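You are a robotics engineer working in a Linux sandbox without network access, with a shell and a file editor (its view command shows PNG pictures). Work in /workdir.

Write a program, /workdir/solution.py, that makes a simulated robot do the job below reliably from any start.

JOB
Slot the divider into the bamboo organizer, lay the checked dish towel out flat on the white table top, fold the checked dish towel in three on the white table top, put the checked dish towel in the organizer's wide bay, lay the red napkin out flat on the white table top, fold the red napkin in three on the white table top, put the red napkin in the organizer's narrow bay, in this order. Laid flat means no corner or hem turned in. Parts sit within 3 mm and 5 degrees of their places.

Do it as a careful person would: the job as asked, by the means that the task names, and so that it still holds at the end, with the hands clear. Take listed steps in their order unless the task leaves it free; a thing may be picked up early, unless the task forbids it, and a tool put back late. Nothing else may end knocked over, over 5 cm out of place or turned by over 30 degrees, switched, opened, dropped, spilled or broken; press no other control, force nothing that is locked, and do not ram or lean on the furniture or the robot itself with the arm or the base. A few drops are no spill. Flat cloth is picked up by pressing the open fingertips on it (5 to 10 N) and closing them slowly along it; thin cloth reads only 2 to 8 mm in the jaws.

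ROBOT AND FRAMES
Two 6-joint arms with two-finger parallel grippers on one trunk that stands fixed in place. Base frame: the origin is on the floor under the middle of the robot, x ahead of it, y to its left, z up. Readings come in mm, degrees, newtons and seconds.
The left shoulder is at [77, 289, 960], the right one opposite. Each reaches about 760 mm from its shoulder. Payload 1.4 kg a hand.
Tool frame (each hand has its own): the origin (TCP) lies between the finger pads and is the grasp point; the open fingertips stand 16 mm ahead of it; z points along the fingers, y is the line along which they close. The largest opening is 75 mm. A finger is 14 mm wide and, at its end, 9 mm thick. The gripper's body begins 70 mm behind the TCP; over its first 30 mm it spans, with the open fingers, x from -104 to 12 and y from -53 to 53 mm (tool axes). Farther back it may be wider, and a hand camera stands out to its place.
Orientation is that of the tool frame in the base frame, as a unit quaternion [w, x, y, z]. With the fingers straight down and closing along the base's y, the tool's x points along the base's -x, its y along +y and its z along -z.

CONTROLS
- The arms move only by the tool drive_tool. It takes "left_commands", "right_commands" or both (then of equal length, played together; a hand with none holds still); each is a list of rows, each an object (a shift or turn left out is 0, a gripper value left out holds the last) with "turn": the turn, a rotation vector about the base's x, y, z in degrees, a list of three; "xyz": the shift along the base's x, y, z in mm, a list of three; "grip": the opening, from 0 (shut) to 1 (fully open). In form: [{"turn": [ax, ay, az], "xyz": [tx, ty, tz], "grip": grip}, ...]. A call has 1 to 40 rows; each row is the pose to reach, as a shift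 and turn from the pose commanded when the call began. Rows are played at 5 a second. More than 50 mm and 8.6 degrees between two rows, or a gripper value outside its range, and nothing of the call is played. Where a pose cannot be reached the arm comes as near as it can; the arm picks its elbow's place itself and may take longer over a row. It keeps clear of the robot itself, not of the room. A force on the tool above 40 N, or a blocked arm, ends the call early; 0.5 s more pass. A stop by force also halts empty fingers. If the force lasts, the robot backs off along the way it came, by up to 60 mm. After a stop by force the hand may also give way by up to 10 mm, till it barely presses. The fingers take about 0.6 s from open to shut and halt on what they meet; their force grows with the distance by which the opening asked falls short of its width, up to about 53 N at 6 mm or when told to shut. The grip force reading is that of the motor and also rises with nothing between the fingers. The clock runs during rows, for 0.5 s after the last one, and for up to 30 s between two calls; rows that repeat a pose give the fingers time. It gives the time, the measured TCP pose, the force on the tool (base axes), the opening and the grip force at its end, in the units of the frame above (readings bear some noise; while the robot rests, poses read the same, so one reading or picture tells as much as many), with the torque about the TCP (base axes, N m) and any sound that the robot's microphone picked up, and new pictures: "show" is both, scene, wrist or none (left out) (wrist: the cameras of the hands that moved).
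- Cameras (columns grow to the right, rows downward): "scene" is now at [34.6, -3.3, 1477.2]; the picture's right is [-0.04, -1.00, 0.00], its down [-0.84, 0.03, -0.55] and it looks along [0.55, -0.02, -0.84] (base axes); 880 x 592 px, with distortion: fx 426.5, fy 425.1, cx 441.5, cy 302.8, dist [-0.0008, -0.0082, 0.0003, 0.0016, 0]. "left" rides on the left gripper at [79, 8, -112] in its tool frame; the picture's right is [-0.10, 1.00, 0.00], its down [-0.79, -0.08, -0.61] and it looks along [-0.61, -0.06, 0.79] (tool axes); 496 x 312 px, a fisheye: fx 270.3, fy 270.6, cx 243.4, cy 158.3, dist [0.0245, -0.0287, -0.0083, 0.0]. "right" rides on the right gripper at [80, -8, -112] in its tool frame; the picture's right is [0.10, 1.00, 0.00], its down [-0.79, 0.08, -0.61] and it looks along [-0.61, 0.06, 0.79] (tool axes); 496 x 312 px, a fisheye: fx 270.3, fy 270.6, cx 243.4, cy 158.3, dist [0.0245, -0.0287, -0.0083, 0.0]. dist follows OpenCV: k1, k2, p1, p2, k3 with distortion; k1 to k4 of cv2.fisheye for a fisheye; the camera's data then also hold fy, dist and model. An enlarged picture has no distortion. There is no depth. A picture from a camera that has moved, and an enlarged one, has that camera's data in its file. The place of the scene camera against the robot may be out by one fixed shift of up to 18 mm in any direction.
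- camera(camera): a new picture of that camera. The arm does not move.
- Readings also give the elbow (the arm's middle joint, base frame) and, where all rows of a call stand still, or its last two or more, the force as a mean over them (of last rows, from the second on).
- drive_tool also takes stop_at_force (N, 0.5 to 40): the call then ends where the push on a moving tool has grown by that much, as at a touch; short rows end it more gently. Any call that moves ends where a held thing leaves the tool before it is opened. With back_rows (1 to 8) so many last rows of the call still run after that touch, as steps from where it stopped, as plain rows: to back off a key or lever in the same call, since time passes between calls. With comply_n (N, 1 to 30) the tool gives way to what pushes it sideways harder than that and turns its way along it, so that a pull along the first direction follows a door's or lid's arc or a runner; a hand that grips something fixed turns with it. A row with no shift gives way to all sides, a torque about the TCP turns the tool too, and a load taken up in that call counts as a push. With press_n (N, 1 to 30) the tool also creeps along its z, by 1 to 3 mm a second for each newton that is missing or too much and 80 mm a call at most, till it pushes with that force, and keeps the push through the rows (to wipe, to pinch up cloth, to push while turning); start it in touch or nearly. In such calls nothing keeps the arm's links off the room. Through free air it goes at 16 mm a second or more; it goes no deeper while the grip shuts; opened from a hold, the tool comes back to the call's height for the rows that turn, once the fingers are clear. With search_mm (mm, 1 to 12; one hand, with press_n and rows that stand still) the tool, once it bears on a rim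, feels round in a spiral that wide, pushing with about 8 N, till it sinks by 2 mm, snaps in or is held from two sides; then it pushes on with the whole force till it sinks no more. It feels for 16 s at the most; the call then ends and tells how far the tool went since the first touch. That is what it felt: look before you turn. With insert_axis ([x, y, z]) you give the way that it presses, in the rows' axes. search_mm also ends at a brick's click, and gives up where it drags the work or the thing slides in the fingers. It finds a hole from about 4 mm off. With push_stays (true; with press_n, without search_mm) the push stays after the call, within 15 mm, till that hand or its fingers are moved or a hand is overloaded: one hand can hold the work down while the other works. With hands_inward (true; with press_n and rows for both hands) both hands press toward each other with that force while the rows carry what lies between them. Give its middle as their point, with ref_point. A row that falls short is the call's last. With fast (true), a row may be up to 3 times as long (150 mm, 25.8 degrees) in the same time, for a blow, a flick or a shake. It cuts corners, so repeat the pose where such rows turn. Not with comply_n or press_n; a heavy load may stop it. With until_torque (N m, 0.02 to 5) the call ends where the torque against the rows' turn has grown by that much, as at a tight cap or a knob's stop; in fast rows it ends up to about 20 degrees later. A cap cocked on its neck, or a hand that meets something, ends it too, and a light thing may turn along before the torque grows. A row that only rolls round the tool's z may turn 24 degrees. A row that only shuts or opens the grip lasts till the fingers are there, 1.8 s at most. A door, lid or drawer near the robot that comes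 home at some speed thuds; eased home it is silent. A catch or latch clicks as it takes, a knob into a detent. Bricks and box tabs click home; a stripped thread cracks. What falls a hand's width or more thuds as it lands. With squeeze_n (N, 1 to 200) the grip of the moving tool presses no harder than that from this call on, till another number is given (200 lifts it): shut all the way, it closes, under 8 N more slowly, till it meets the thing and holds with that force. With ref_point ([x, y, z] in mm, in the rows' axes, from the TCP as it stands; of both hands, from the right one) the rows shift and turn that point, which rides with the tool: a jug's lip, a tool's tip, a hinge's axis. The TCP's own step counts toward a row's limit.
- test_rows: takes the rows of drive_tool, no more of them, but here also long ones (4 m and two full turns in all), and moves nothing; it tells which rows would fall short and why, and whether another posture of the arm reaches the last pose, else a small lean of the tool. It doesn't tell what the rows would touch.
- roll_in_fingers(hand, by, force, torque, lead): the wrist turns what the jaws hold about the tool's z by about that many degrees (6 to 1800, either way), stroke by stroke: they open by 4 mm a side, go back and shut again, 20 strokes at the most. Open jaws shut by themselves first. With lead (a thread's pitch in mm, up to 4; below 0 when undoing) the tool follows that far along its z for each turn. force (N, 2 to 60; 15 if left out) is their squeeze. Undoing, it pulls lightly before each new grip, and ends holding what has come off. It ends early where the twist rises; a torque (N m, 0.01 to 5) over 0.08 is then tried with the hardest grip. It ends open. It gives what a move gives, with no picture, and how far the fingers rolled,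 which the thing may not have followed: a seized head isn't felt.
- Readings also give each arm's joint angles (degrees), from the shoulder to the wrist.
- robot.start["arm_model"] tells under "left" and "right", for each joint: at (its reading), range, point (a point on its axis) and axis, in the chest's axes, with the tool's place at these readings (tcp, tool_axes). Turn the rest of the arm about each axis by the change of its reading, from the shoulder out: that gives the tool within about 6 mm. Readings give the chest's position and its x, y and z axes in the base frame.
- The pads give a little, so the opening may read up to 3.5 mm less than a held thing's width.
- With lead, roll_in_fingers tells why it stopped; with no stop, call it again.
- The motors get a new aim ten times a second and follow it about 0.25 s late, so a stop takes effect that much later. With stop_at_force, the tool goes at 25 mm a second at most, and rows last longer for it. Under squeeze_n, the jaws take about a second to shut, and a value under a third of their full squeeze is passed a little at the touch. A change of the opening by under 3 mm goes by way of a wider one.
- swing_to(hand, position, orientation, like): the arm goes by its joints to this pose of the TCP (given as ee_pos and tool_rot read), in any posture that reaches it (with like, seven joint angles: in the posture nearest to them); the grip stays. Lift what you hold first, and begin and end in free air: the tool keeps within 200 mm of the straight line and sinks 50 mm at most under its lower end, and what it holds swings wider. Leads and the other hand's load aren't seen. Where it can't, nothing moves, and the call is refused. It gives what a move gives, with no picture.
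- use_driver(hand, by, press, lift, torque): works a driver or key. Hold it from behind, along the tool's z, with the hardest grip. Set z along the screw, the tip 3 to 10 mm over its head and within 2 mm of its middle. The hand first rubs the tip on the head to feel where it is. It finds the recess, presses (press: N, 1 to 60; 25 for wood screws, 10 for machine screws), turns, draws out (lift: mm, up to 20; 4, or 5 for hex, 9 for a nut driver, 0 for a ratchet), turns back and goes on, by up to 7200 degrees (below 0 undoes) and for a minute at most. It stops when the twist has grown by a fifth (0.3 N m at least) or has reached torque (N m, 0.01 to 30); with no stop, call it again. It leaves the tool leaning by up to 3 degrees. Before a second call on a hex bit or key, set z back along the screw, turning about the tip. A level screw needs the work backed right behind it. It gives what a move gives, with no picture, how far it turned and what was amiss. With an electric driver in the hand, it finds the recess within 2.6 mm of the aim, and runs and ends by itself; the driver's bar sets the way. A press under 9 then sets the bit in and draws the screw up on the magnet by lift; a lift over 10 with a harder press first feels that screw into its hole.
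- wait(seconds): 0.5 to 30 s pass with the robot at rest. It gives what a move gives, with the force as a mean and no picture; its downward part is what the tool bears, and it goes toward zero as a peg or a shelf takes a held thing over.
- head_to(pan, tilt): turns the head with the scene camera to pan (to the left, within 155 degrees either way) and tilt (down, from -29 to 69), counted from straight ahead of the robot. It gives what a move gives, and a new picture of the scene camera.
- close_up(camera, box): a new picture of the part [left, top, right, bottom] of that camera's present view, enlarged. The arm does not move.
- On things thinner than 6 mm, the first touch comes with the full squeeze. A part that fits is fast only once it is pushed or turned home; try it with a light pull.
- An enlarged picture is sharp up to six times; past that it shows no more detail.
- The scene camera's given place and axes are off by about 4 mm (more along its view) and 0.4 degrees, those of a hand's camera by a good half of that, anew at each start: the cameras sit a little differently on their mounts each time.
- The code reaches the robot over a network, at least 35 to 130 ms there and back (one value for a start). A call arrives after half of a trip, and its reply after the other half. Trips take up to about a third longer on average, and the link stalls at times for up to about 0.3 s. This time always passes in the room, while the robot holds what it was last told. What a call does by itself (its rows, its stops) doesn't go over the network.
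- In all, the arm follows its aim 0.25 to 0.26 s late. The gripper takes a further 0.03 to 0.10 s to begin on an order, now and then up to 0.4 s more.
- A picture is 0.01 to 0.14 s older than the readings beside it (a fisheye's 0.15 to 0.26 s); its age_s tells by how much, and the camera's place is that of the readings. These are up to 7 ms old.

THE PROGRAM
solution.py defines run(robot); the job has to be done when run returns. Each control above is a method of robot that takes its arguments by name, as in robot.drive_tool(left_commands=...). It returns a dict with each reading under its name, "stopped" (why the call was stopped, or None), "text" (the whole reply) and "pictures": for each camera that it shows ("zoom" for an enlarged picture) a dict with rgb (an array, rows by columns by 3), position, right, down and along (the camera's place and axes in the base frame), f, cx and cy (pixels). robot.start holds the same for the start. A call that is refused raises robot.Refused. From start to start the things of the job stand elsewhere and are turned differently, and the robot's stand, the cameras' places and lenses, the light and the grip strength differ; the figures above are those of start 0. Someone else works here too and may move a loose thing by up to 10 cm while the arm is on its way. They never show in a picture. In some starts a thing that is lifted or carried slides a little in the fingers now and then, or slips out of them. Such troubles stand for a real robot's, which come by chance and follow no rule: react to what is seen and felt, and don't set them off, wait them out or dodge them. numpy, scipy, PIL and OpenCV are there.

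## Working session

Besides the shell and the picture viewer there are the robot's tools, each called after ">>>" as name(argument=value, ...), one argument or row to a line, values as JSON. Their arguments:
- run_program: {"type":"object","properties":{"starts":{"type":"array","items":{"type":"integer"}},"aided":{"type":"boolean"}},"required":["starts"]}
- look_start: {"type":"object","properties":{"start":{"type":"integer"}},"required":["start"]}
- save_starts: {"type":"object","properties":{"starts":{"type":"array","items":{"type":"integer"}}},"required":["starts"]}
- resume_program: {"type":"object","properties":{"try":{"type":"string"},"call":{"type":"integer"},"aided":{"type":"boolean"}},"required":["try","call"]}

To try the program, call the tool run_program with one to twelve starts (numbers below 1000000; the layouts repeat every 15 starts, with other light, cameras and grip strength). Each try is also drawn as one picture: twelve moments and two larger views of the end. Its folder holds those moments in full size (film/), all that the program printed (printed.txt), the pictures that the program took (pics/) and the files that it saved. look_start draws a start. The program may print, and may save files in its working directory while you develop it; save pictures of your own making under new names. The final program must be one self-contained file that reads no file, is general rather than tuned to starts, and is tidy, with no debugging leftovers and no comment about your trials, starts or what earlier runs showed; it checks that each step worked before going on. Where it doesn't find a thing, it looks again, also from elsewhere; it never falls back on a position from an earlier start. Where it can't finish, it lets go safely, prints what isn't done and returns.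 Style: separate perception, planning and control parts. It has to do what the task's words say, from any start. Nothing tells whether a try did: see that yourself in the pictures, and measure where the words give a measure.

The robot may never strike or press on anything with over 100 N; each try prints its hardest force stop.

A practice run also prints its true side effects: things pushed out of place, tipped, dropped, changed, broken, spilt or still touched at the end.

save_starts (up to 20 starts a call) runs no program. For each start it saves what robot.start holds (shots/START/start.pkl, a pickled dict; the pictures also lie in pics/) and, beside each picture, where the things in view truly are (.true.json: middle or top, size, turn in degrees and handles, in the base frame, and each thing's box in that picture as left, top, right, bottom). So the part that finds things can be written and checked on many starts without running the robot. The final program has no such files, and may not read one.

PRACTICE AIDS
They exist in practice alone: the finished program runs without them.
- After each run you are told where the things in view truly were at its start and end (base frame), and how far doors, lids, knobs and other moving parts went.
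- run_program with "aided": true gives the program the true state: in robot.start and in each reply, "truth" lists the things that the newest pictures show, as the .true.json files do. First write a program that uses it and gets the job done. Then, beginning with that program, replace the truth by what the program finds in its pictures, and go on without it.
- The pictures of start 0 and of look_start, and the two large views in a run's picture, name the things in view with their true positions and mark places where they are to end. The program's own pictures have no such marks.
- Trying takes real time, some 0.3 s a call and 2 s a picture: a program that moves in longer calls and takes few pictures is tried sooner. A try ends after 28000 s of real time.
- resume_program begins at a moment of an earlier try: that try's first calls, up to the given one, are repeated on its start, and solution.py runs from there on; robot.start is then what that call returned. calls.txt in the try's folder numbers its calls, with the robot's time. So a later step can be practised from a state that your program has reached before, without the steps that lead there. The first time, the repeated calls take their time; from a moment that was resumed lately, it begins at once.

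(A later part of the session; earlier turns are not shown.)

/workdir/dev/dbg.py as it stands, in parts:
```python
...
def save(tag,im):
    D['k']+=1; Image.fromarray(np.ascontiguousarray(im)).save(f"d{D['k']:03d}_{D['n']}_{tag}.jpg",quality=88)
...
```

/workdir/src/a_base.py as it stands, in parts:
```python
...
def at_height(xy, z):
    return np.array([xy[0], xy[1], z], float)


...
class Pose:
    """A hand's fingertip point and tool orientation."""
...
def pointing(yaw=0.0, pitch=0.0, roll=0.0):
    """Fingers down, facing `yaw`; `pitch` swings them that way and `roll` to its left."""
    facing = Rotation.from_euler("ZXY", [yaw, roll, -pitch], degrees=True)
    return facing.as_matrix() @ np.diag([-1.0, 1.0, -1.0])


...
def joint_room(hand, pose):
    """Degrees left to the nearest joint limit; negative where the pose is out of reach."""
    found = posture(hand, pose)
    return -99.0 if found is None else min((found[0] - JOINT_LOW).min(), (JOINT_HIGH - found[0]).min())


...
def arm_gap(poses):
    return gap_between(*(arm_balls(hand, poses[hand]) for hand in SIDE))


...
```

```bash
cd /workdir; cat src/e_job.py; cat dev/sh.py; for k in 1 3 12 14 2 11 7 13; do echo "== $k"; tail -n 40 runs/013_start$k/log.txt | cut -c1-220; done
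```

```text
class Station:
    """The robot at its table: looks, and keeps what it has found."""
    GAZE = (0.0, 56.0)

    def __init__(self, robot):
        self.arms = Arms(robot)
        self.level = 740.0
        self.organizer = None
        self.scene = None

    def overview(self):
        self.scene = Picture(self.arms.call("camera", camera="scene")["pictures"]["scene"])
        return self.scene

    def close_up(self, points, margin=10):
        pixels = self.scene.project(np.array(points, float))
        size = self.scene.rgb.shape[1::-1]
        box = np.r_[np.maximum(pixels.min(0) - margin, 0), np.minimum(pixels.max(0) + margin, size)]
        return Picture(self.arms.call("close_up", camera="scene", box=[int(v) for v in box])["pictures"]["zoom"])

    def whole_view(self):
        return TopView(self.overview(), (200, -650), (950, 600), self.level, 3.0)

    def find_organizer(self):
        view = self.whole_view()
        patches = [least_rectangle(line) for line in view.outlines(view.morph(view.wood, cv2.MORPH_OPEN, 45), 40000)]
        patches = [patch for patch in patches if norm(patch[1] - ORGANIZER_SIZE[:2] - 20) < 70]
        if not patches:
            raise Setback("the organizer is not in view")
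        centre, _, yaw = patches[0]
        centre = centre - 0.03 * (centre - self.scene.origin[:2])
        picture = self.close_up(Box.standing(centre, self.level, yaw, ORGANIZER_SIZE + 20).corners())
        fits = [fit_boxes(picture, lambda v: [Box.standing(v[:2], v[3], v[2], ORGANIZER_SIZE)],
                          [*centre, wrap(yaw + quarter, 180), self.level], [20, 20, 5, 15], 30) for quarter in (0, 90)]
        values, agreeing = max(fits, key=lambda fit: fit[1])
        if agreeing < 600:
            raise Setback("the organizer's outline is not clear")
        self.organizer = Box.standing(values[:2], values[3], values[2], ORGANIZER_SIZE)
        self.level = values[3]

    def free_spot(self, wish):
        """The bare place on the table nearest to `wish`."""
        view = self.whole_view()
        bare = view.seen & (np.abs(view.warm) < 0.2) & (view.light > -0.7)
        places = view.points[view.morph(view.morph(bare, cv2.MORPH_CLOSE, 3), cv2.MORPH_ERODE, 36)][:, :2]
        if not len(places):
            raise Setback("there is no bare place on the table")
        return places[np.argmin(norm(places - wish))]

    def calibrate(self, hand):
        """Learn the arm's errors from its camera's views of the organizer and a touch on the table."""
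        arms, centre, views = self.arms, self.organizer.centre, []
        spot = self.free_spot([360, 130 * SIDE[hand] + 50])
        if norm(centre - FOOT[hand]) < 600:
            stands = [(-155, 0, 250, 0, 8), (-35, 0, 160, 0, 0), (-90, 110, 170, -25, 0), (-10, 220, 130, -75, 0)]
        else:
            stands = [(-130, 340, 170, -60, 20), (0, 320, 130, -85, 20), (-5, 220, 130, -70, 30), (-90, 200, 190, -55, 35)]
        for x, y, height, yaw, pitch in stands:
            tip = at_height(centre[:2] + [x, y], self.level + height)
            arms.move({hand: [Pose(tip, pointing(yaw, pitch))]}, grips={hand: 0}, hold=1)
            views.append((arms.reading(hand), arms.hand_picture(hand)))
        fit_arm_errors(arms.errors[hand], views, [], self.organizer)
        down = Pose(at_height(spot, self.level), pointing(azimuth(hand, spot)))
        arms.move({hand: [down.shifted(UP * 130), down.shifted(UP * 22)]}, [FAST, CARRY])
        arms.touch_down([hand], 7)
        fit_arm_errors(arms.errors[hand], views, [arms.reading(hand)], self.organizer)
        arms.shift({hand: UP * 15})
        arms.park([hand], self.level + 130)

    def find_cloth(self, cloth):
        view = self.whole_view()
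        lines = view.outlines(view.cloth_mask(cloth), 2500)
        if not lines:
            raise Setback(f"the {cloth.name} is not in view")
        low, high = lines[0].min(0) - 30, lines[0].max(0) + 30
        picture = self.close_up([[x, y, self.level] for x in (low[0], high[0]) for y in (low[1], high[1])], 0)
        view = TopView(picture, low, high, self.level + 1)
        lines = view.outlines(view.cloth_mask(cloth), 2500)
        if not lines:
            raise Setback(f"the {cloth.name} is not clear in the picture")
        self.picture = picture
        return Sighting(cloth, view, lines[0])
import sys,glob,os,re
from PIL import Image, ImageDraw
# sh.py run regex cols cellw cellh [starts]  -> one row group per start
run,rx,cols,w,h=sys.argv[1],sys.argv[2],*map(int,sys.argv[3:6]); starts=sys.argv[6:]
dirs=[f'/workdir/runs/{run}_start{s}' for s in starts] or sorted(glob.glob(f'/workdir/runs/{run}_start*'),key=lambda d:int(d.split('start')[1]))
cells=[]
for d in dirs:
    fs=[f for f in sorted(glob.glob(d+'/d*.jpg')) if re.search(rx,os.path.basename(f))]
    a,b=(os.environ.get('R','0:999').split(':')); fs=fs[int(a):int(b) if b else None]
    cells+=fs+([None]*(-len(fs)%cols) if not os.environ.get('PACK') else [])
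S=Image.new('RGB',(cols*w,h*((len(cells)+cols-1)//cols))); D=ImageDraw.Draw(S)
for k,f in enumerate(cells):
    if not f: continue
    im=Image.open(f); s=min(w/im.width,h/im.height); S.paste(im.resize((int(im.width*s),int(im.height*s)),Image.LANCZOS),(k%cols*w,k//cols*h))
    t=f.split('start')[1].split('/')[0]+' '+os.path.basename(f)[5:-4]; D.rectangle([k%cols*w,k//cols*h,k%cols*w+6*len(t),k//cols*h+11],fill=0); D.text((k%cols*w+1,k//cols*h),t,fill=(0,255,0))
S.save('/workdir/dev/s.png'); print(S.size)
== 1
[0 t=0] {'one': 1}
[4 t=3] org [ 485.3 -329.5  764.5] 0.01 742.01
[13 t=13] cal left [-1.   0.3 -0.  -0.8  1.9 -0.8  5.6 -3.   5.5  2.   1.2 -2.5]
[17 t=21] touch err 3.19
[17 t=21] cal left [-0.9 -0.1 -0.5 -0.2  1.8 -0.8  4.1 -3.8 -1.1  1.4  1.3 -2.4]
[28 t=34] cal right [-0.2 -0.1 -0.4  2.  -0.  -2.1  3.6 -4.6  1.2 -1.3  0.7 -0.4]
[31 t=42] touch err 2.83
[31 t=42] cal right [ 0.1  0.  -2.3  3.7 -0.1 -1.9  1.8 -5.7 -6.2 -2.3  0.9  0.5]
[35 t=46] look che cover 0.29 c [472.1  35.1] sides [246.9 169.9] yaw -78.34 | true [[371, 108, 741], [403, -46, 741], [545, -16, 748], [517, 165, 743]] 799.0
[35 t=46] gap 23.08
[42 t=57] pinch left [385. 101.] 0 27 roll 0 shift [6. 1.] like 0.94 z -2.16 lever -20 F 11.7 err [ 0.9 -0.6] open 2.0 2.0
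[42 t=57] pinch right [414. -44.] 35 27 roll 0 shift [ 5. 11.] like 0.95 z 0.8 lever -16 F 9.3 err [ 1.3 -0.3] open 1.3 1.3
[50 t=70]    span 368 357 pull 9.6
[54 t=79]    ! right hand out of reach, approached as far as the arm can: row 1 (row 1: the arm can't take that pose from this posture; short by 0.0 mm and 3.0 degrees)
[58 t=84] look che cover 1.0 c [451.4  52.4] sides [390.1 271. ] yaw 86.08 | true [[315, -127, 741], [566, -119, 753], [584, 237, 761], [332, 259, 741]] 761.0
[58 t=84] sheet [447.7  64.1] -2.21 259.14 378.99
[58 t=84] sheet [448.   56.6] -2.21 259.14 378.99
[64 t=93] pinch left [455. 236.] -2 0 roll 0 shift [7. 1.] like 0.98 z 1.77 lever 19 F 7.5 err [-1.4 -0.8] open 1.6 1.6
[75 t=106] look che cover 0.6 c [447.5  -2.3] sides [266.6 247.5] yaw -1.14 | true [[322, 116, 741], [313, -115, 741], [569, -114, 753], [582, 89, 747]] 778.0
[75 t=106] sheet [447.  -10.6] -0.35 263.45 226.77
[82 t=116] pinch right [ 446. -114.] 0 0 roll 0 shift [3. 4.] like 0.99 z 0.79 lever 16 F 8.7 err [-0.9 -0.4] open 8.3 8.2
[93 t=129] look che cover 0.25 c [468.1  79.2] sides [282.2 133.6] yaw -3.01 | true [[327, 27, 754], [585, 18, 741], [584, 75, 743], [365, 157, 753]] 776.0
[93 t=129] sheet [458.   66.7] -13.87 215.97 102.06
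[99 t=140] pinch right [367.  89.] 76 4 roll 0 shift [-7.  9.] like 0.79 z 5.08 lever -16 F 8.9 err [-0.  -1.8] open 2.8 2.8
[114 t=164] {'name': 'checked dish towel', 'centre': [504.0, -225.0, 763.0], 'corners': [[357.0, -194.0, 746.0], [409.0, -310.0, 756.0], [628.0, -213.0, 776.0], [562.0, -96.0, 747.0]], 'top_z': 797.0}
[114 t=164] end real 387.77
== 3
[0 t=0] {'one': 1, 'h': 0.95, 'ins': 14, 'ta': 0}
[4 t=3] org [ 484.8 -312.   769.9] -0.14 747.44
[13 t=13] cal left [-0.4  0.4 -0.4  0.3 -1.2  0.8  6.4 17.   7.1  2.9  1.4 -3. ]
[17 t=20] touch err 1.05
[17 t=20] cal left [-0.3  0.3 -0.6  0.5 -1.2  0.8  5.8 16.8  5.   2.6  1.4 -3. ]
[28 t=32] cal right [ 0.1  0.2 -0.7  3.9 -1.1 -2.6 11.1 15.4  5.9 -0.6  1.6 -0.8]
[32 t=41] touch err 1.83
[32 t=41] cal right [ 0.3  0.2 -1.8  4.9 -1.1 -2.4 10.6 14.2  1.5 -1.1  1.7 -0. ]
[36 t=46] look che cover 0.29 c [472.5  52.8] sides [246.3 169.5] yaw -78.62 | true [[371, 108, 741], [403, -46, 741], [545, -16, 748], [517, 165, 743]] 799.0
[36 t=46] gap 23.68
[43 t=56] pinch left [386. 119.] 0 27 roll 0 shift [3. 1.] like 0.92 z -2.52 lever -5 F 8.2 err [1.1 2. ] open 1.7 1.8
[43 t=56] pinch right [414. -26.] 35 27 roll 0 shift [ 4. 10.] like 0.94 z 0.99 lever -19 F 7.9 err [-0.2 -0.1] open 1.5 1.5
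[51 t=70]    span 368 356 pull 8.4
[59 t=83] look che cover 1.02 c [442.4  67.8] sides [390.9 271. ] yaw 89.71 | true [[310, 248, 741], [313, -138, 741], [562, -131, 741], [568, 233, 753]] 767.0
[59 t=83] sheet [439.5  59.1] 0.41 261.21 383.48
[59 t=83] sheet [439.3  69.1] 0.41 261.21 383.48
[65 t=93] pinch left [438. 247.] 0 0 roll 0 shift [2. 3.] like 0.98 z 0.79 lever 13 F 8.4 err [-0.1  1. ] open 5.3 1.0
[76 t=105] look che cover 0.67 c [438.8   8.7] sides [268.4 261.5] yaw 1.93 | true [[309, 109, 754], [312, -136, 741], [562, -127, 741], [562, 111, 762]] 782.0
[76 t=105] sheet [438.5   5.2] 2.7 264.41 249.41
[83 t=117] pinch right [ 444. -105.] 3 0 roll 0 shift [2. 5.] like 0.99 z 0.55 lever 8 F 7.5 err [-1. -1.] open 8.7 1.6
[94 t=129] look che cover 0.25 c [445.6  76.1] sides [269.2 118.2] yaw 0.0 | true [[316, 88, 755], [313, 34, 745], [576, 8, 748], [570, 100, 757]] 787.0
[94 t=129] sheet [458.   72.5] 0.01 227.55 102.29
[100 t=141] pinch right [358.  72.] 90 0 roll 0 shift [-17.  12.] like 0.77 z 5.22 lever 27 F 8.9 err [ 3.5 -3.5] open 3.6 3.6
[115 t=164] {'name': 'checked dish towel', 'centre': [479.0, -264.0, 755.0], 'corners': [[356.0, -243.0, 755.0], [456.0, -356.0, 757.0], [584.0, -315.0, 755.0], [594.0, -184.0, 746.0]], 'top_z': 796.0}
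[115 t=164] end real 386.44
== 12
[0 t=0] {'one': 1, 'h': 0.7, 'ze': 25, 'tin': 25, 'tw': 70}
[4 t=4] org [ 492.2 -323.8  762.1] 0.04 739.56
[13 t=13] cal left [ 0.4  0.9  0.  -0.8 -1.6  1.6  4.7 -1.   3.8  1.6  2.1 -3. ]
[17 t=21] touch err 2.11
[17 t=21] cal left [ 0.6  0.6 -0.3 -0.4 -1.7  1.7  3.8 -1.5 -0.5  1.1  2.1 -2.9]
[28 t=33] cal right [ 0.2  0.4 -0.7 -2.2 -0.9 -1.9 -6.9 -1.4  4.9  0.5 -0.9 -0.3]
[31 t=41] touch err 2.58
[31 t=41] cal right [ 0.3  0.5 -2.4 -0.7 -1.  -1.7 -8.8 -1.3 -2.2 -0.7 -1.   0.3]
[35 t=46] look che cover 0.29 c [480.2  41.8] sides [247.8 169.3] yaw -78.71 | true [[371, 108, 741], [403, -46, 741], [545, -16, 748], [517, 165, 743]] 799.0
[35 t=46] gap 23.2
[42 t=56] pinch left [392. 108.] 0 27 roll 0 shift [-4.  0.] like 0.94 z -1.49 lever -16 F 8.7 err [1.3 0.2] open 2.0 2.0
[42 t=56] pinch right [422. -37.] 35 27 roll 0 shift [ 2. 11.] like 0.96 z 0.28 lever -19 F 10.1 err [ 0.2 -1.1] open 1.5 1.5
[50 t=69]    span 368 358 pull 7.9
[58 t=82] look che cover 1.04 c [462.6  57.4] sides [391.7 275. ] yaw 88.47 | true [[326, 252, 741], [320, -134, 741], [561, -126, 749], [587, 232, 752]] 763.0
[58 t=82] sheet [453.8  62.1] -0.49 267.27 382.8
[58 t=82] sheet [461.   60.2] -0.49 267.27 382.8
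[64 t=92]    ! stopped in row 3 (left hand): the held thing left the tool; the commanded pose is now the measured one
[64 t=92]    the held thing slipped out
[64 t=92] pinch left [463. 242.] 0 0 roll 0 shift [-6. -1.] like 0.98 z -0.41 lever 13 F 9.1 err [-0.3  0.1] open 0.0 0.0
[70 t=100] pinch left [463. 242.] 0 0 roll 1.5 shift [-7.  0.] like 0.95 z 0.61 lever 23 F 9.2 err [0.5 0.1] open 0.0 0.0
[76 t=107] pinch left [463. 242.] 0 0 roll -1.5 shift [-8.  7.] like 0.95 z -1.28 lever 10 F 8.7 err [0.  0.3] open 2.0 2.0
[87 t=119] look che cover 0.57 c [459.5  -2.3] sides [273.  219.3] yaw 0.03 | true [[317, 101, 743], [318, -111, 741], [562, -107, 749], [577, 82, 754]] 798.0
[87 t=119] sheet [459.5  -5.3] -0.01 270.25 209.99
[93 t=129] pinch right [ 459. -100.] 0 0 roll 0 shift [0. 4.] like 0.99 z 1.38 lever 15 F 8.6 err [-1.5  0.1] open 2.1 2.1
[104 t=141] look che cover 0.27 c [472.1 108.5] sides [277.7 126.6] yaw -0.54 | true [[343, 118, 766], [327, 45, 751], [590, 55, 757], [569, 163, 741]] 798.0
[104 t=141] sheet [477.8 103.5] 0.39 236.27 107.96
[109 t=152]    ! right hand out of reach, approached as far as the arm can: row 3 (row 3: the arm can't take that pose from this posture; short by 7.0 mm and 0.0 degrees)
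[111 t=154] pinch right [385. 103.] 90 8 roll 0 shift [-18.  14.] like 0.67 z 2.36 lever 7 F 8.4 err [ 1.5 -0.5] open 5.1 3.2
[126 t=178] {'name': 'checked dish towel', 'centre': [475.0, -265.0, 755.0], 'corners': [[339.0, -195.0, 766.0], [440.0, -357.0, 757.0], [568.0, -324.0, 763.0], [563.0, -198.0, 747.0]], 'top_z': 802.0}
[126 t=178] end real 433.94
== 14
[0 t=0] {'one': 1, 'h': 0.25, 'ins': 7, 'tp': 12}
[4 t=4] org [ 480.8 -305.8  768.9] -0.26 746.37
[13 t=14] cal left [ 0.1  0.   0.1  3.   0.1  0.6  8.9 13.7  0.2  1.1  0.4 -0.4]
[18 t=23] touch err -5.45
[18 t=23] cal left [-0.2  0.7  0.9  1.9  0.3  0.5 12.3 15.2 11.3  2.5  0.4 -0.9]
[29 t=35] cal right [ -0.4   0.2  -0.4  -4.2   0.   -0.2 -22.6  19.1   7.8  -4.6   2.2  -0.1]
[33 t=44] touch err -2.82
[33 t=44] cal right [ -0.4   0.2   0.9  -5.2   0.3  -0.2 -19.   17.4  13.7  -2.9   2.   -0.5]
[37 t=49] look che cover 0.3 c [469.4  58.7] sides [246.8 170.9] yaw -77.77 | true [[371, 108, 741], [403, -46, 741], [545, -16, 748], [517, 165, 743]] 799.0
[37 t=49] gap 23.38
[44 t=60] pinch left [383. 126.] 0 27 roll 0 shift [-2.  0.] like 0.92 z -1.3 lever -12 F 9.3 err [-0.4  0.8] open 1.7 1.7
[44 t=60] pinch right [412. -20.] 35 27 roll 0 shift [3. 2.] like 0.95 z -0.09 lever -19 F 11.5 err [-1.6 -0. ] open 1.1 1.2
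[51 t=72]    span 360 346 pull 10.5
[59 t=85] look che cover 1.04 c [460.   82.1] sides [388.3 275. ] yaw -88.03 | true [[326, 251, 741], [335, -131, 741], [594, -120, 758], [582, 257, 749]] 758.0
[59 t=85] sheet [462.6  65.8] 1.29 266.91 384.94
[59 t=85] sheet [458.4  82. ] 1.29 266.91 384.94
[65 t=95] pinch left [454. 267.] 1 0 roll 0 shift [-6. -4.] like 0.98 z -0.32 lever 13 F 7.8 err [0.  1.2] open 0.0 0.0
[71 t=102] pinch left [454. 267.] 1 0 roll 1.5 shift [-5. -4.] like 0.95 z 0.18 lever 16 F 10.3 err [ 0.1 -0.3] open 0.2 0.2
[77 t=110] pinch left [454. 267.] 1 0 roll -1.5 shift [-7.  2.] like 0.97 z 1.26 lever -25 F 9.3 err [-0.8 -0.2] open 0.0 0.0
[83 t=118] pinch left [454. 267.] 1 0 roll 3 shift [-5. -1.] like 0.55 z 0.35 lever 17 F 8.6 err [-1.8  1.4] open 1.8 1.8
[94 t=130] look che cover 0.62 c [461.7  51. ] sides [319.8 279.5] yaw -89.09 | true [[351, 169, 753], [335, -127, 741], [594, -113, 758], [585, 153, 746]] 771.0
[94 t=130] sheet [462.3   0.5] 0.14 205.39 210.89
[100 t=141] pinch right [463. -98.] 0 0 roll 0 shift [2. 2.] like 0.98 z -0.68 lever 16 F 8.3 err [-1.4 -0.9] open 1.7 1.7
[111 t=153] look che cover 0.33 c [463.7 114.7] sides [275.  194.8] yaw -0.53 | true [[362, 193, 742], [341, 6, 743], [602, 20, 741], [589, 153, 746]] 780.0
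[111 t=153] sheet [464.4  83.3] -1.04 163.24 117.64
[116 t=162]    ! right hand out of reach, approached as far as the arm can: row 3 (row 3: the arm can't take that pose from this posture; short by 3.0 mm and 0.0 degrees)
[118 t=169] pinch right [397.  85.] 89 8 roll 0 shift [16. 10.] like 0.53 z 2.78 lever -14 F 12.1 err [ 3.8 -0.8] open 3.5 3.5
[133 t=192] {'name': 'checked dish towel', 'centre': [535.0, -209.0, 762.0], 'corners': [[513.0, -89.0, 741.0], [422.0, -289.0, 763.0], [637.0, -290.0, 793.0], [634.0, -62.0, 748.0]], 'top_z': 800.0}
[133 t=192] end real 462.01
== 2
[0 t=0] {'one': 1, 'h': 0.4, 'tin': 20, 'tw': 60}
[4 t=4] org [ 493.4 -327.7  763.5] -0.15 740.97
[13 t=13] cal left [ -1.9   0.9  -0.1  -3.6   6.8   1.6 -30.6   8.3 -16.8  -1.1  -3.2   3.2]
[18 t=22] Traceback (most recent call last):
  File "solution.py", line 819, in run
    try: f(robot)
         ~^^^^^^^
  File "solution.py", line 942, in run
    S=setup(robot); A=S.arms
  File "solution.py", line 868, in setup
    for h in SIDE: S.calibrate(h)
                   ~~~~~~~~~~~^^^
  File "solution.py", line 760, in calibrate
    arms.touch_down([hand], 7)
    ~~~~~~~~~~~~~~~^^^^^^^^^^^
  File "solution.py", line 682, in touch_down
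    raise Setback("the fingers did not reach the table")
<run_path>.Setback: the fingers did not reach the table

[18 t=22] end real 38.7
== 11
[0 t=0] {'h': 0.45, 'bf': 15, 'tin': 8, 'tw': 44}
[4 t=3] org [ 479.1 -323.   761.3] -0.32 738.81
[13 t=13] cal left [ 0.1  0.7 -0.2  3.2 -1.   0.2 10.8 14.2  2.  -1.3 -2.2  1.9]
[18 t=22] touch err -0.89
[18 t=22] cal left [ 0.   0.8 -0.1  3.1 -1.   0.2 11.6 14.6  3.7 -1.1 -2.2  1.8]
[29 t=34] cal right [ 0.4  0.1 -0.6  4.5 -1.1 -0.2  6.8  0.1  0.7  1.9 -1.2 -0.6]
[32 t=42] touch err 3.54
[32 t=42] cal right [ 0.7  0.3 -2.9  6.5 -1.2  0.1  4.4 -2.1 -7.8  0.6 -0.9  0.6]
[36 t=47] look che cover 0.29 c [469.1  42.1] sides [247.9 170.1] yaw -78.87 | true [[371, 108, 741], [403, -46, 741], [545, -16, 748], [517, 165, 743]] 799.0
[36 t=47] gap 25.05
[39 t=51] e 819, in run
    try: f(robot)
         ~^^^^^^^
  File "solution.py", line 943, in run
    seen=S.find_cloth(TOWEL); grab_pair(S,seen,V,{'right':S.off+[403,-46],'left':S.off+[371,108]},27); lay(S,55,364,V,skew=20); seen=S.find_cloth(TOWEL)
                              ~~~~~~~~~^^^^^^^^^^^^^^^^^^^^^^^^^^^^^^^^^^^^^^^^^^^^^^^^^^^^^^^^^^^^^^
  File "solution.py", line 899, in grab_pair
    grasp(S,seen,G)
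    ~~~~~^^^^^^^^^^
  File "solution.py", line 858, in grasp
    ok=pinch(S,seen,G,roll=r0+roll,**kw); G={h:v for h,v in G.items() if not ok[h]}
  File "solution.py", line 838, in pinch
    A.move({h:[at(h,10),at(h,4)] for h in G},[60,SLOW]); A.touch_down(G,press); info={}
    ~~~~~~^^^^^^^^^^^^^^^^^^^^^^^^^^^^^^^^^^^^^^^^^^^^^
  File "solution.py", line 647, in move
    raise Setback("the arms would come too near each other")
<run_path>.Setback: the arms would come too near each other

[39 t=51] end real 95.16
== 7
[0 t=0] {}
[4 t=4] org [ 498.1 -325.3  759.5] 0.27 737.02
[13 t=14] cal left [ 0.6  0.5  0.4  0.3 -1.7 -0.2 13.7  0.3  1.2  2.4  2.3 -2.7]
[17 t=22] touch err 2.97
[17 t=22] cal left [ 0.8  0.1 -0.   0.8 -1.9 -0.1 12.1 -0.6 -4.8  1.7  2.2 -2.5]
[28 t=35] cal right [ 0.1  0.3  0.3 -1.2 -0.9 -1.3  7.9 -1.9  1.7 -4.3  2.7  0.1]
[31 t=42] touch err 1.26
[31 t=42] cal right [ 0.1  0.2 -0.5 -0.4 -1.  -1.2  7.  -1.8 -2.5 -4.7  2.7  0.4]
[35 t=47] look che cover 0.29 c [483.7  39.4] sides [247.  169.7] yaw -78.15 | true [[371, 108, 741], [403, -46, 741], [545, -16, 748], [517, 165, 743]] 799.0
[35 t=47] gap 22.14
[42 t=58] pinch left [394. 104.] 0 27 roll 0 shift [-2.  1.] like 0.88 z -1.71 lever -23 F 7.3 err [ 0.2 -0.4] open 1.9 1.9
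[42 t=58] pinch right [426. -40.] 35 27 roll 0 shift [ 4. 11.] like 0.94 z 1.47 lever -19 F 10.8 err [-2.2 -0.9] open 1.0 1.0
[50 t=72]    span 368 357 pull 9.6
[58 t=85] look che cover 1.02 c [475.5  73.8] sides [392.2 270. ] yaw 82.48 | true [[311, -100, 741], [566, -115, 754], [618, 249, 747], [356, 281, 741]] 754.0
[58 t=85] sheet [460.2  79.3] -6.72 261.18 382.29
[58 t=85] gap 211.14
[65 t=96] pinch left [375. 267.] 36 0 roll 0 shift [-4.  1.] like 0.98 z 0.51 lever 16 F 8.9 err [-0.4 -1. ] open 2.1 2.1
[65 t=96] pinch right [332. -96.] -49 0 roll 0 shift [2. 4.] like 0.99 z -0.97 lever 16 F 10.7 err [-1.2  0.6] open 1.4 1.4
[67 t=102]    span 351 334 pull 8.6
[75 t=116] look che cover 0.7 c [495.2  79.7] sides [384.7 210.6] yaw -89.1 | true [[408, 273, 743], [387, -110, 748], [585, -85, 749], [573, 238, 760]] 773.0
[75 t=116] sheet [496.9  70.1] -1.51 204.84 340.29
[76 t=119] ot)
         ~^^^^^^^
  File "solution.py", line 947, in run
    fold(S,seen,1,256,V,0); seen=S.find_cloth(TOWEL)
    ~~~~^^^^^^^^^^^^^^^^^^
  File "solution.py", line 914, in fold
    grasp(S,seen,G,roll=V.get('roll',0))
    ~~~~~^^^^^^^^^^^^^^^^^^^^^^^^^^^^^^^
  File "solution.py", line 858, in grasp
    ok=pinch(S,seen,G,roll=r0+roll,**kw); G={h:v for h,v in G.items() if not ok[h]}
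  File "solution.py", line 833, in pinch
    if any(norm(A.pose(h).tip[:2]-G[h][0])>30 for h in G): A.move({h:[at(h,95),at(h,22+thick)] for h in G},[FAST,CARRY],grips={h:width for h in G},hold=1)
                                                           ~~~~~~^^^^^^^^^^^^^^^^^^^^^^^^^^^^^^^^^^^^^^^^^^^^^^^^^^^^^^^^^^^^^^^^^^^^^^^^^^^^^^^^^^^^^^^^^
  File "solution.py", line 647, in move
    raise Setback("the arms would come too near each other")
<run_path>.Setback: the arms would come too near each other

[76 t=119] end real 242.49
== 13
[0 t=0] {'h': 0.8, 'b': 30, 'tin': 20, 'tw': 60, 'ta': 0}
[4 t=3] org [ 474.6 -321.5  764.6] 0.05 742.13
[13 t=13] cal left [-0.7  0.5 -0.2  0.2  0.4 -0.5 -4.3  7.3  3.8  2.7  0.4 -2.4]
[17 t=20] touch err 1.45
[17 t=20] cal left [-0.6  0.3 -0.5  0.5  0.3 -0.5 -5.1  7.   0.8  2.3  0.4 -2.3]
[28 t=33] cal right [ -0.1   0.4  -0.   -1.4   0.8   3.7 -18.   -4.5   6.7  -4.2   0.9  -0.2]
[31 t=40] touch err 1.25
[31 t=40] cal right [ -0.    0.5  -0.8  -0.8   0.7   3.8 -19.4  -4.9   3.9  -4.8   1.1   0.1]
[35 t=45] look che cover 0.29 c [461.9  43.5] sides [247.1 169.7] yaw -78.35 | true [[371, 108, 741], [403, -46, 741], [545, -16, 748], [517, 165, 743]] 799.0
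[35 t=45] gap 23.86
[42 t=55] pinch left [375. 110.] 0 27 roll 0 shift [5. 3.] like 0.91 z -2.12 lever -21 F 8.4 err [0.6 0.7] open 1.9 1.9
[42 t=55] pinch right [404. -36.] 35 27 roll 0 shift [ 2. 10.] like 0.96 z 1.9 lever -18 F 11.1 err [-1.9 -1.9] open 1.1 1.1
[50 t=68]    span 368 356 pull 9.6
[58 t=81] look che cover 1.03 c [434.1  66.1] sides [391.6 272.6] yaw -89.86 | true [[313, 255, 741], [313, -130, 741], [564, -123, 741], [567, 240, 757]] 767.0
[58 t=81] sheet [442.   66.4] 0.4 264.38 384.02
[58 t=81] sheet [431.6  66.9] 0.4 264.38 384.02
[59 t=84] ot)
         ~^^^^^^^
  File "solution.py", line 947, in run
    fold(S,seen,1,256,V,0); seen=S.find_cloth(TOWEL)
    ~~~~^^^^^^^^^^^^^^^^^^
  File "solution.py", line 914, in fold
    grasp(S,seen,G,roll=V.get('roll',0))
    ~~~~~^^^^^^^^^^^^^^^^^^^^^^^^^^^^^^^
  File "solution.py", line 858, in grasp
    ok=pinch(S,seen,G,roll=r0+roll,**kw); G={h:v for h,v in G.items() if not ok[h]}
  File "solution.py", line 833, in pinch
    if any(norm(A.pose(h).tip[:2]-G[h][0])>30 for h in G): A.move({h:[at(h,95),at(h,22+thick)] for h in G},[FAST,CARRY],grips={h:width for h in G},hold=1)
                                                           ~~~~~~^^^^^^^^^^^^^^^^^^^^^^^^^^^^^^^^^^^^^^^^^^^^^^^^^^^^^^^^^^^^^^^^^^^^^^^^^^^^^^^^^^^^^^^^^
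  File "solution.py", line 647, in move
    raise Setback("the arms would come too near each other")
<run_path>.Setback: the arms would come too near each other

[59 t=84] end real 172.39
```

```bash
cd /workdir; python3 dev/sh.py 013 'look|mid|end|hung|over|in|done' 7 280 230 1 3 12 14
```

```text
(1960, 1840)
```

View /workdir/dev/s.png

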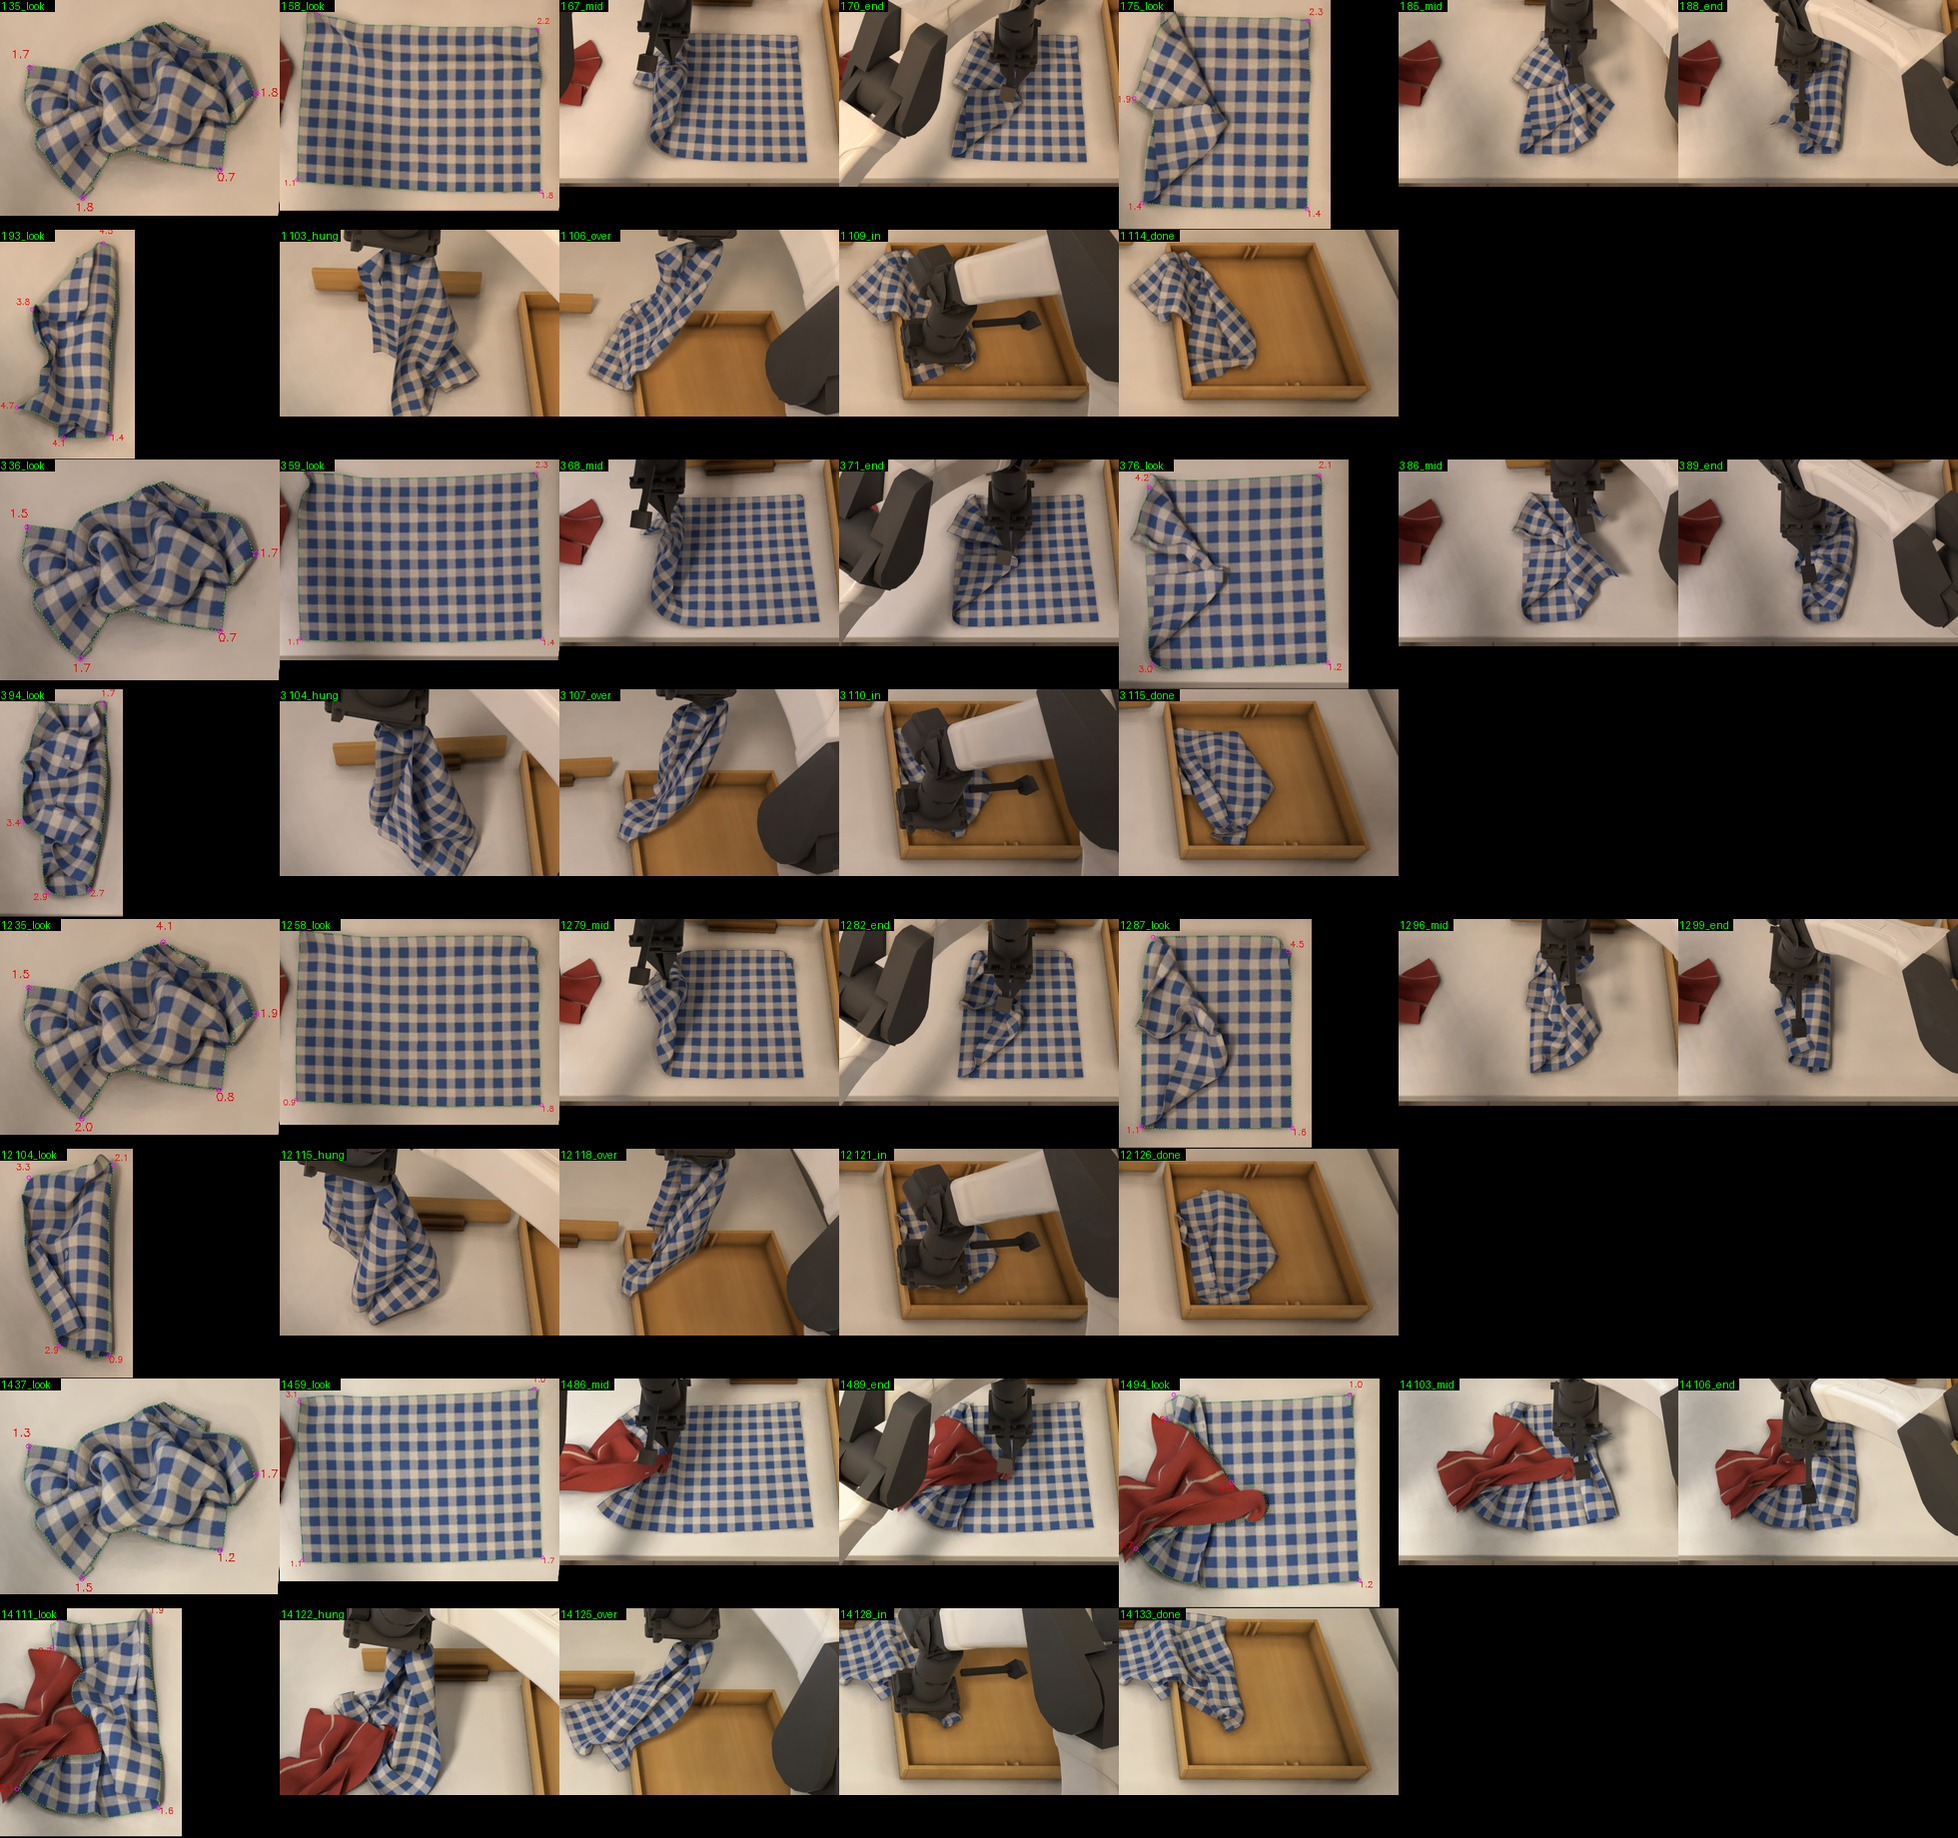

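```bash
cd /workdir; cat > dev/t8.py <<'EOF'
import sys; exec(open('/workdir/src/a_base.py').read())
import itertools
Z=740
def best(hn,pn,hf,pf,z,yn,yf,pns=(15,25,35,45,55),top=6):
    R=[]
    for a in yn:
      for p in pns:
        Pn=Pose(at_height(pn,Z+z),pointing(a,p))
        if joint_room(hn,Pn)<3: continue
        for b in yf:
          for q in (0,10,20,30,40,50):
            Pf=Pose(at_height(pf,Z+z),pointing(b,q))
            if joint_room(hf,Pf)<3: continue
            R.append((round(arm_gap({hn:Pn,hf:Pf})),a,p,b,q)); break
    R.sort(reverse=True); return R
for name,hn,hf,ys,yn,yf in (('left flap','right','left',(246,187,128,69,10),(30,45,60,75,90),(-45,-25,0,25)),('right flap','left','right',(-118,-59,0,59,118),(-30,-45,-60,-75,-90),(45,25,0,-25))):
    print(name)
    for y,z in zip(ys,(0,70,100,70,15)):
        R=best(hn,(325,y),hf,(555,y),z,yn,yf)
        print(y,z,len(R),R[:4])
        for pp in (25,35,45):
            print('     p',pp,[r for r in R if r[2]==pp][:5])
EOF
python3 dev/t8.py
```

```text
left flap
246 0 60 [(99, 90, 55, -45, 10), (85, 90, 55, -25, 10), (85, 75, 55, -25, 10), (84, 75, 55, -45, 10)]
     p 25 []
     p 35 [(56, 90, 35, 25, 10), (55, 90, 35, -25, 10), (55, 90, 35, -45, 10), (47, 90, 35, 0, 10), (46, 75, 35, 25, 10)]
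     p 45 [(73, 90, 45, -25, 10), (72, 90, 45, -45, 10), (62, 75, 45, 25, 10), (60, 75, 45, -25, 10), (59, 90, 45, 25, 10)]
187 70 80 [(85, 90, 55, -25, 10), (83, 90, 55, -45, 10), (75, 75, 55, -25, 10), (73, 75, 55, -45, 10)]
     p 25 [(6, 90, 25, 25, 10), (5, 90, 25, 0, 10), (5, 90, 25, -25, 10), (4, 90, 25, -45, 10), (-3, 75, 25, 25, 10)]
     p 35 [(26, 90, 35, 25, 10), (25, 90, 35, 0, 10), (24, 90, 35, -25, 10), (23, 90, 35, -45, 10), (16, 75, 35, 25, 10)]
     p 45 [(56, 90, 45, 25, 10), (52, 90, 45, -25, 10), (51, 90, 45, -45, 10), (49, 90, 45, 0, 10), (45, 75, 45, 25, 10)]
128 100 100 [(113, 75, 55, -45, 20), (108, 60, 55, -45, 20), (100, 90, 55, -45, 20), (100, 60, 55, -25, 20)]
     p 25 [(25, 45, 25, -45, 20), (25, 30, 25, -25, 20), (24, 75, 25, -45, 20), (24, 60, 25, -45, 20), (24, 45, 25, -25, 20)]
     p 35 [(47, 60, 35, -45, 20), (46, 75, 35, -45, 20), (45, 60, 35, -25, 20), (44, 75, 35, -25, 20), (40, 90, 35, -45, 20)]
     p 45 [(77, 75, 45, -45, 20), (77, 60, 45, -45, 20), (76, 60, 45, -25, 20), (74, 75, 45, -25, 20), (67, 90, 45, -45, 20)]
69 70 100 [(130, 60, 55, -45, 20), (124, 75, 55, -45, 20), (117, 45, 55, -45, 20), (109, 90, 55, -45, 20)]
     p 25 [(34, 60, 25, -45, 20), (34, 45, 25, -45, 20), (34, 30, 25, -45, 20), (33, 75, 25, -45, 20), (32, 60, 25, -25, 20)]
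     p 35 [(60, 60, 35, -45, 20), (60, 45, 35, -45, 20), (58, 60, 35, -25, 20), (57, 75, 35, -45, 20), (57, 45, 35, -25, 20)]
     p 45 [(94, 60, 45, -45, 20), (89, 75, 45, -45, 20), (86, 45, 45, -25, 20), (86, 45, 45, -45, 20), (82, 60, 45, -25, 20)]
10 15 100 [(148, 30, 55, -45, 30), (140, 45, 55, -45, 30), (129, 60, 55, -45, 30), (117, 75, 55, -45, 30)]
     p 25 [(51, 45, 25, -45, 30), (51, 30, 25, -45, 30), (47, 60, 25, -45, 30), (42, 75, 25, -45, 30), (38, 45, 25, -25, 20)]
     p 35 [(80, 45, 35, -45, 30), (80, 30, 35, -45, 30), (77, 60, 35, -45, 30), (69, 75, 35, -45, 30), (66, 45, 35, -25, 20)]
     p 45 [(115, 45, 45, -45, 30), (114, 30, 45, -45, 30), (112, 60, 45, -45, 30), (102, 75, 45, -45, 30), (89, 45, 45, -25, 20)]
right flap
-118 0 100 [(110, -75, 55, 45, 10), (103, -60, 55, 25, 10), (103, -90, 55, 45, 10), (101, -60, 55, 45, 10)]
     p 25 [(33, -90, 25, -25, 10), (32, -90, 25, 0, 10), (31, -90, 25, 25, 10), (30, -90, 25, 45, 10), (26, -75, 25, -25, 10)]
     p 35 [(54, -90, 35, -25, 10), (50, -75, 35, -25, 10), (50, -90, 35, 25, 10), (48, -75, 35, 0, 10), (48, -90, 35, 45, 10)]
     p 45 [(78, -75, 45, 25, 10), (76, -75, 45, 45, 10), (74, -90, 45, 45, 10), (73, -90, 45, 25, 10), (71, -60, 45, -25, 10)]
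-59 70 100 [(131, -60, 55, 45, 20), (124, -75, 55, 45, 20), (119, -45, 55, 45, 20), (110, -90, 55, 45, 20)]
     p 25 [(33, -60, 25, 45, 20), (32, -30, 25, 45, 20), (32, -45, 25, 45, 20), (32, -75, 25, 45, 20), (31, -30, 25, 25, 20)]
     p 35 [(60, -60, 35, 45, 20), (59, -45, 35, 45, 20), (58, -60, 35, 25, 20), (57, -45, 35, 25, 20), (57, -75, 35, 45, 20)]
     p 45 [(94, -60, 45, 45, 20), (89, -75, 45, 45, 20), (88, -45, 45, 45, 20), (88, -45, 45, 25, 20), (82, -60, 45, 25, 20)]
0 100 100 [(140, -45, 55, 45, 30), (132, -30, 55, 45, 30), (129, -60, 55, 45, 30), (117, -75, 55, 45, 30)]
     p 25 [(37, -60, 25, 45, 30), (36, -45, 25, 45, 30), (35, -75, 25, 45, 30), (34, -30, 25, 45, 30), (30, -90, 25, 45, 30)]
     p 35 [(69, -60, 35, 45, 30), (68, -45, 35, 45, 30), (65, -30, 35, 45, 30), (64, -75, 35, 45, 30), (57, -60, 35, 25, 30)]
     p 45 [(106, -60, 45, 45, 30), (105, -45, 45, 45, 30), (98, -30, 45, 45, 30), (98, -75, 45, 45, 30), (88, -30, 45, 25, 30)]
59 70 75 [(140, -30, 55, 45, 40), (133, -45, 55, 45, 40), (123, -60, 55, 45, 40), (115, -45, 45, 45, 40)]
     p 25 [(43, -60, 25, 45, 40), (42, -45, 25, 45, 40), (40, -30, 25, 45, 40), (39, -75, 25, 45, 40), (32, -90, 25, 45, 40)]
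     p 35 [(79, -60, 35, 45, 40), (78, -45, 35, 45, 40), (74, -30, 35, 45, 40), (70, -75, 35, 45, 40), (60, -90, 35, 45, 40)]
     p 45 [(115, -45, 45, 45, 40), (111, -30, 45, 45, 40), (109, -60, 45, 45, 40), (101, -75, 45, 45, 40), (91, -90, 45, 45, 40)]
118 15 75 [(140, -30, 55, 45, 40), (133, -45, 55, 45, 40), (123, -60, 55, 45, 40), (119, -30, 45, 45, 40)]
     p 25 [(51, -45, 25, 45, 40), (48, -30, 25, 45, 40), (48, -60, 25, 45, 40), (44, -75, 25, 45, 40), (38, -90, 25, 45, 40)]
     p 35 [(88, -45, 35, 45, 40), (84, -60, 35, 45, 40), (83, -30, 35, 45, 40), (77, -75, 35, 45, 40), (69, -90, 35, 45, 40)]
     p 45 [(119, -30, 45, 45, 40), (117, -45, 45, 45, 40), (109, -60, 45, 45, 40), (101, -75, 45, 45, 40), (94, -90, 45, 45, 40)]
```

```bash
cd /workdir; ls runs/013_start2 runs/013_start2/pics; cat runs/013_start2/calls.txt | cut -c1-200; python3 - <<'EOF'
from PIL import Image
import glob
fs=sorted(glob.glob('/workdir/runs/013_start2/pics/*left*.png'))
print(fs)
S=Image.new('RGB',(496*3,312*2))
for i,f in enumerate(fs[:6]): S.paste(Image.open(f),(i%3*496,i//3*312))
S.save('/workdir/dev/s.png')
EOF
```

```text
runs/013_start2:
calls.txt
film
film.png
log.txt
pics
printed.txt
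solution.py

runs/013_start2/pics:
000_left.json
000_left.png
000_right.json
000_right.png
000_scene.json
000_scene.png
002_scene.json
002_scene.png
003_scene.json
003_scene.png
004_zoom.json
004_zoom.png
005_scene.json
005_scene.png
007_left.json
007_left.png
010_left.json
010_left.png
012_left.json
012_left.png
014_left.json
014_left.png
1 2.4 s drive_tool
2 3.5 s head_to
3 3.6 s camera
4 3.9 s close_up
5 4.1 s camera
6 7.7 s drive_tool
7 7.8 s camera
8 9.6 s drive_tool
9 9.7 s camera
10 11.7 s drive_tool
11 11.8 s camera
12 13.4 s drive_tool
13 13.5 s camera
14 17.0 s drive_tool
15 18.3 s drive_tool
16 19.7 s drive_tool
17 21.1 s drive_tool
18 22.5 s drive_tool
['/workdir/runs/013_start2/pics/000_left.png', '/workdir/runs/013_start2/pics/007_left.png', '/workdir/runs/013_start2/pics/010_left.png', '/workdir/runs/013_start2/pics/012_left.png', '/workdir/runs/013_start2/pics/014_left.png']
```

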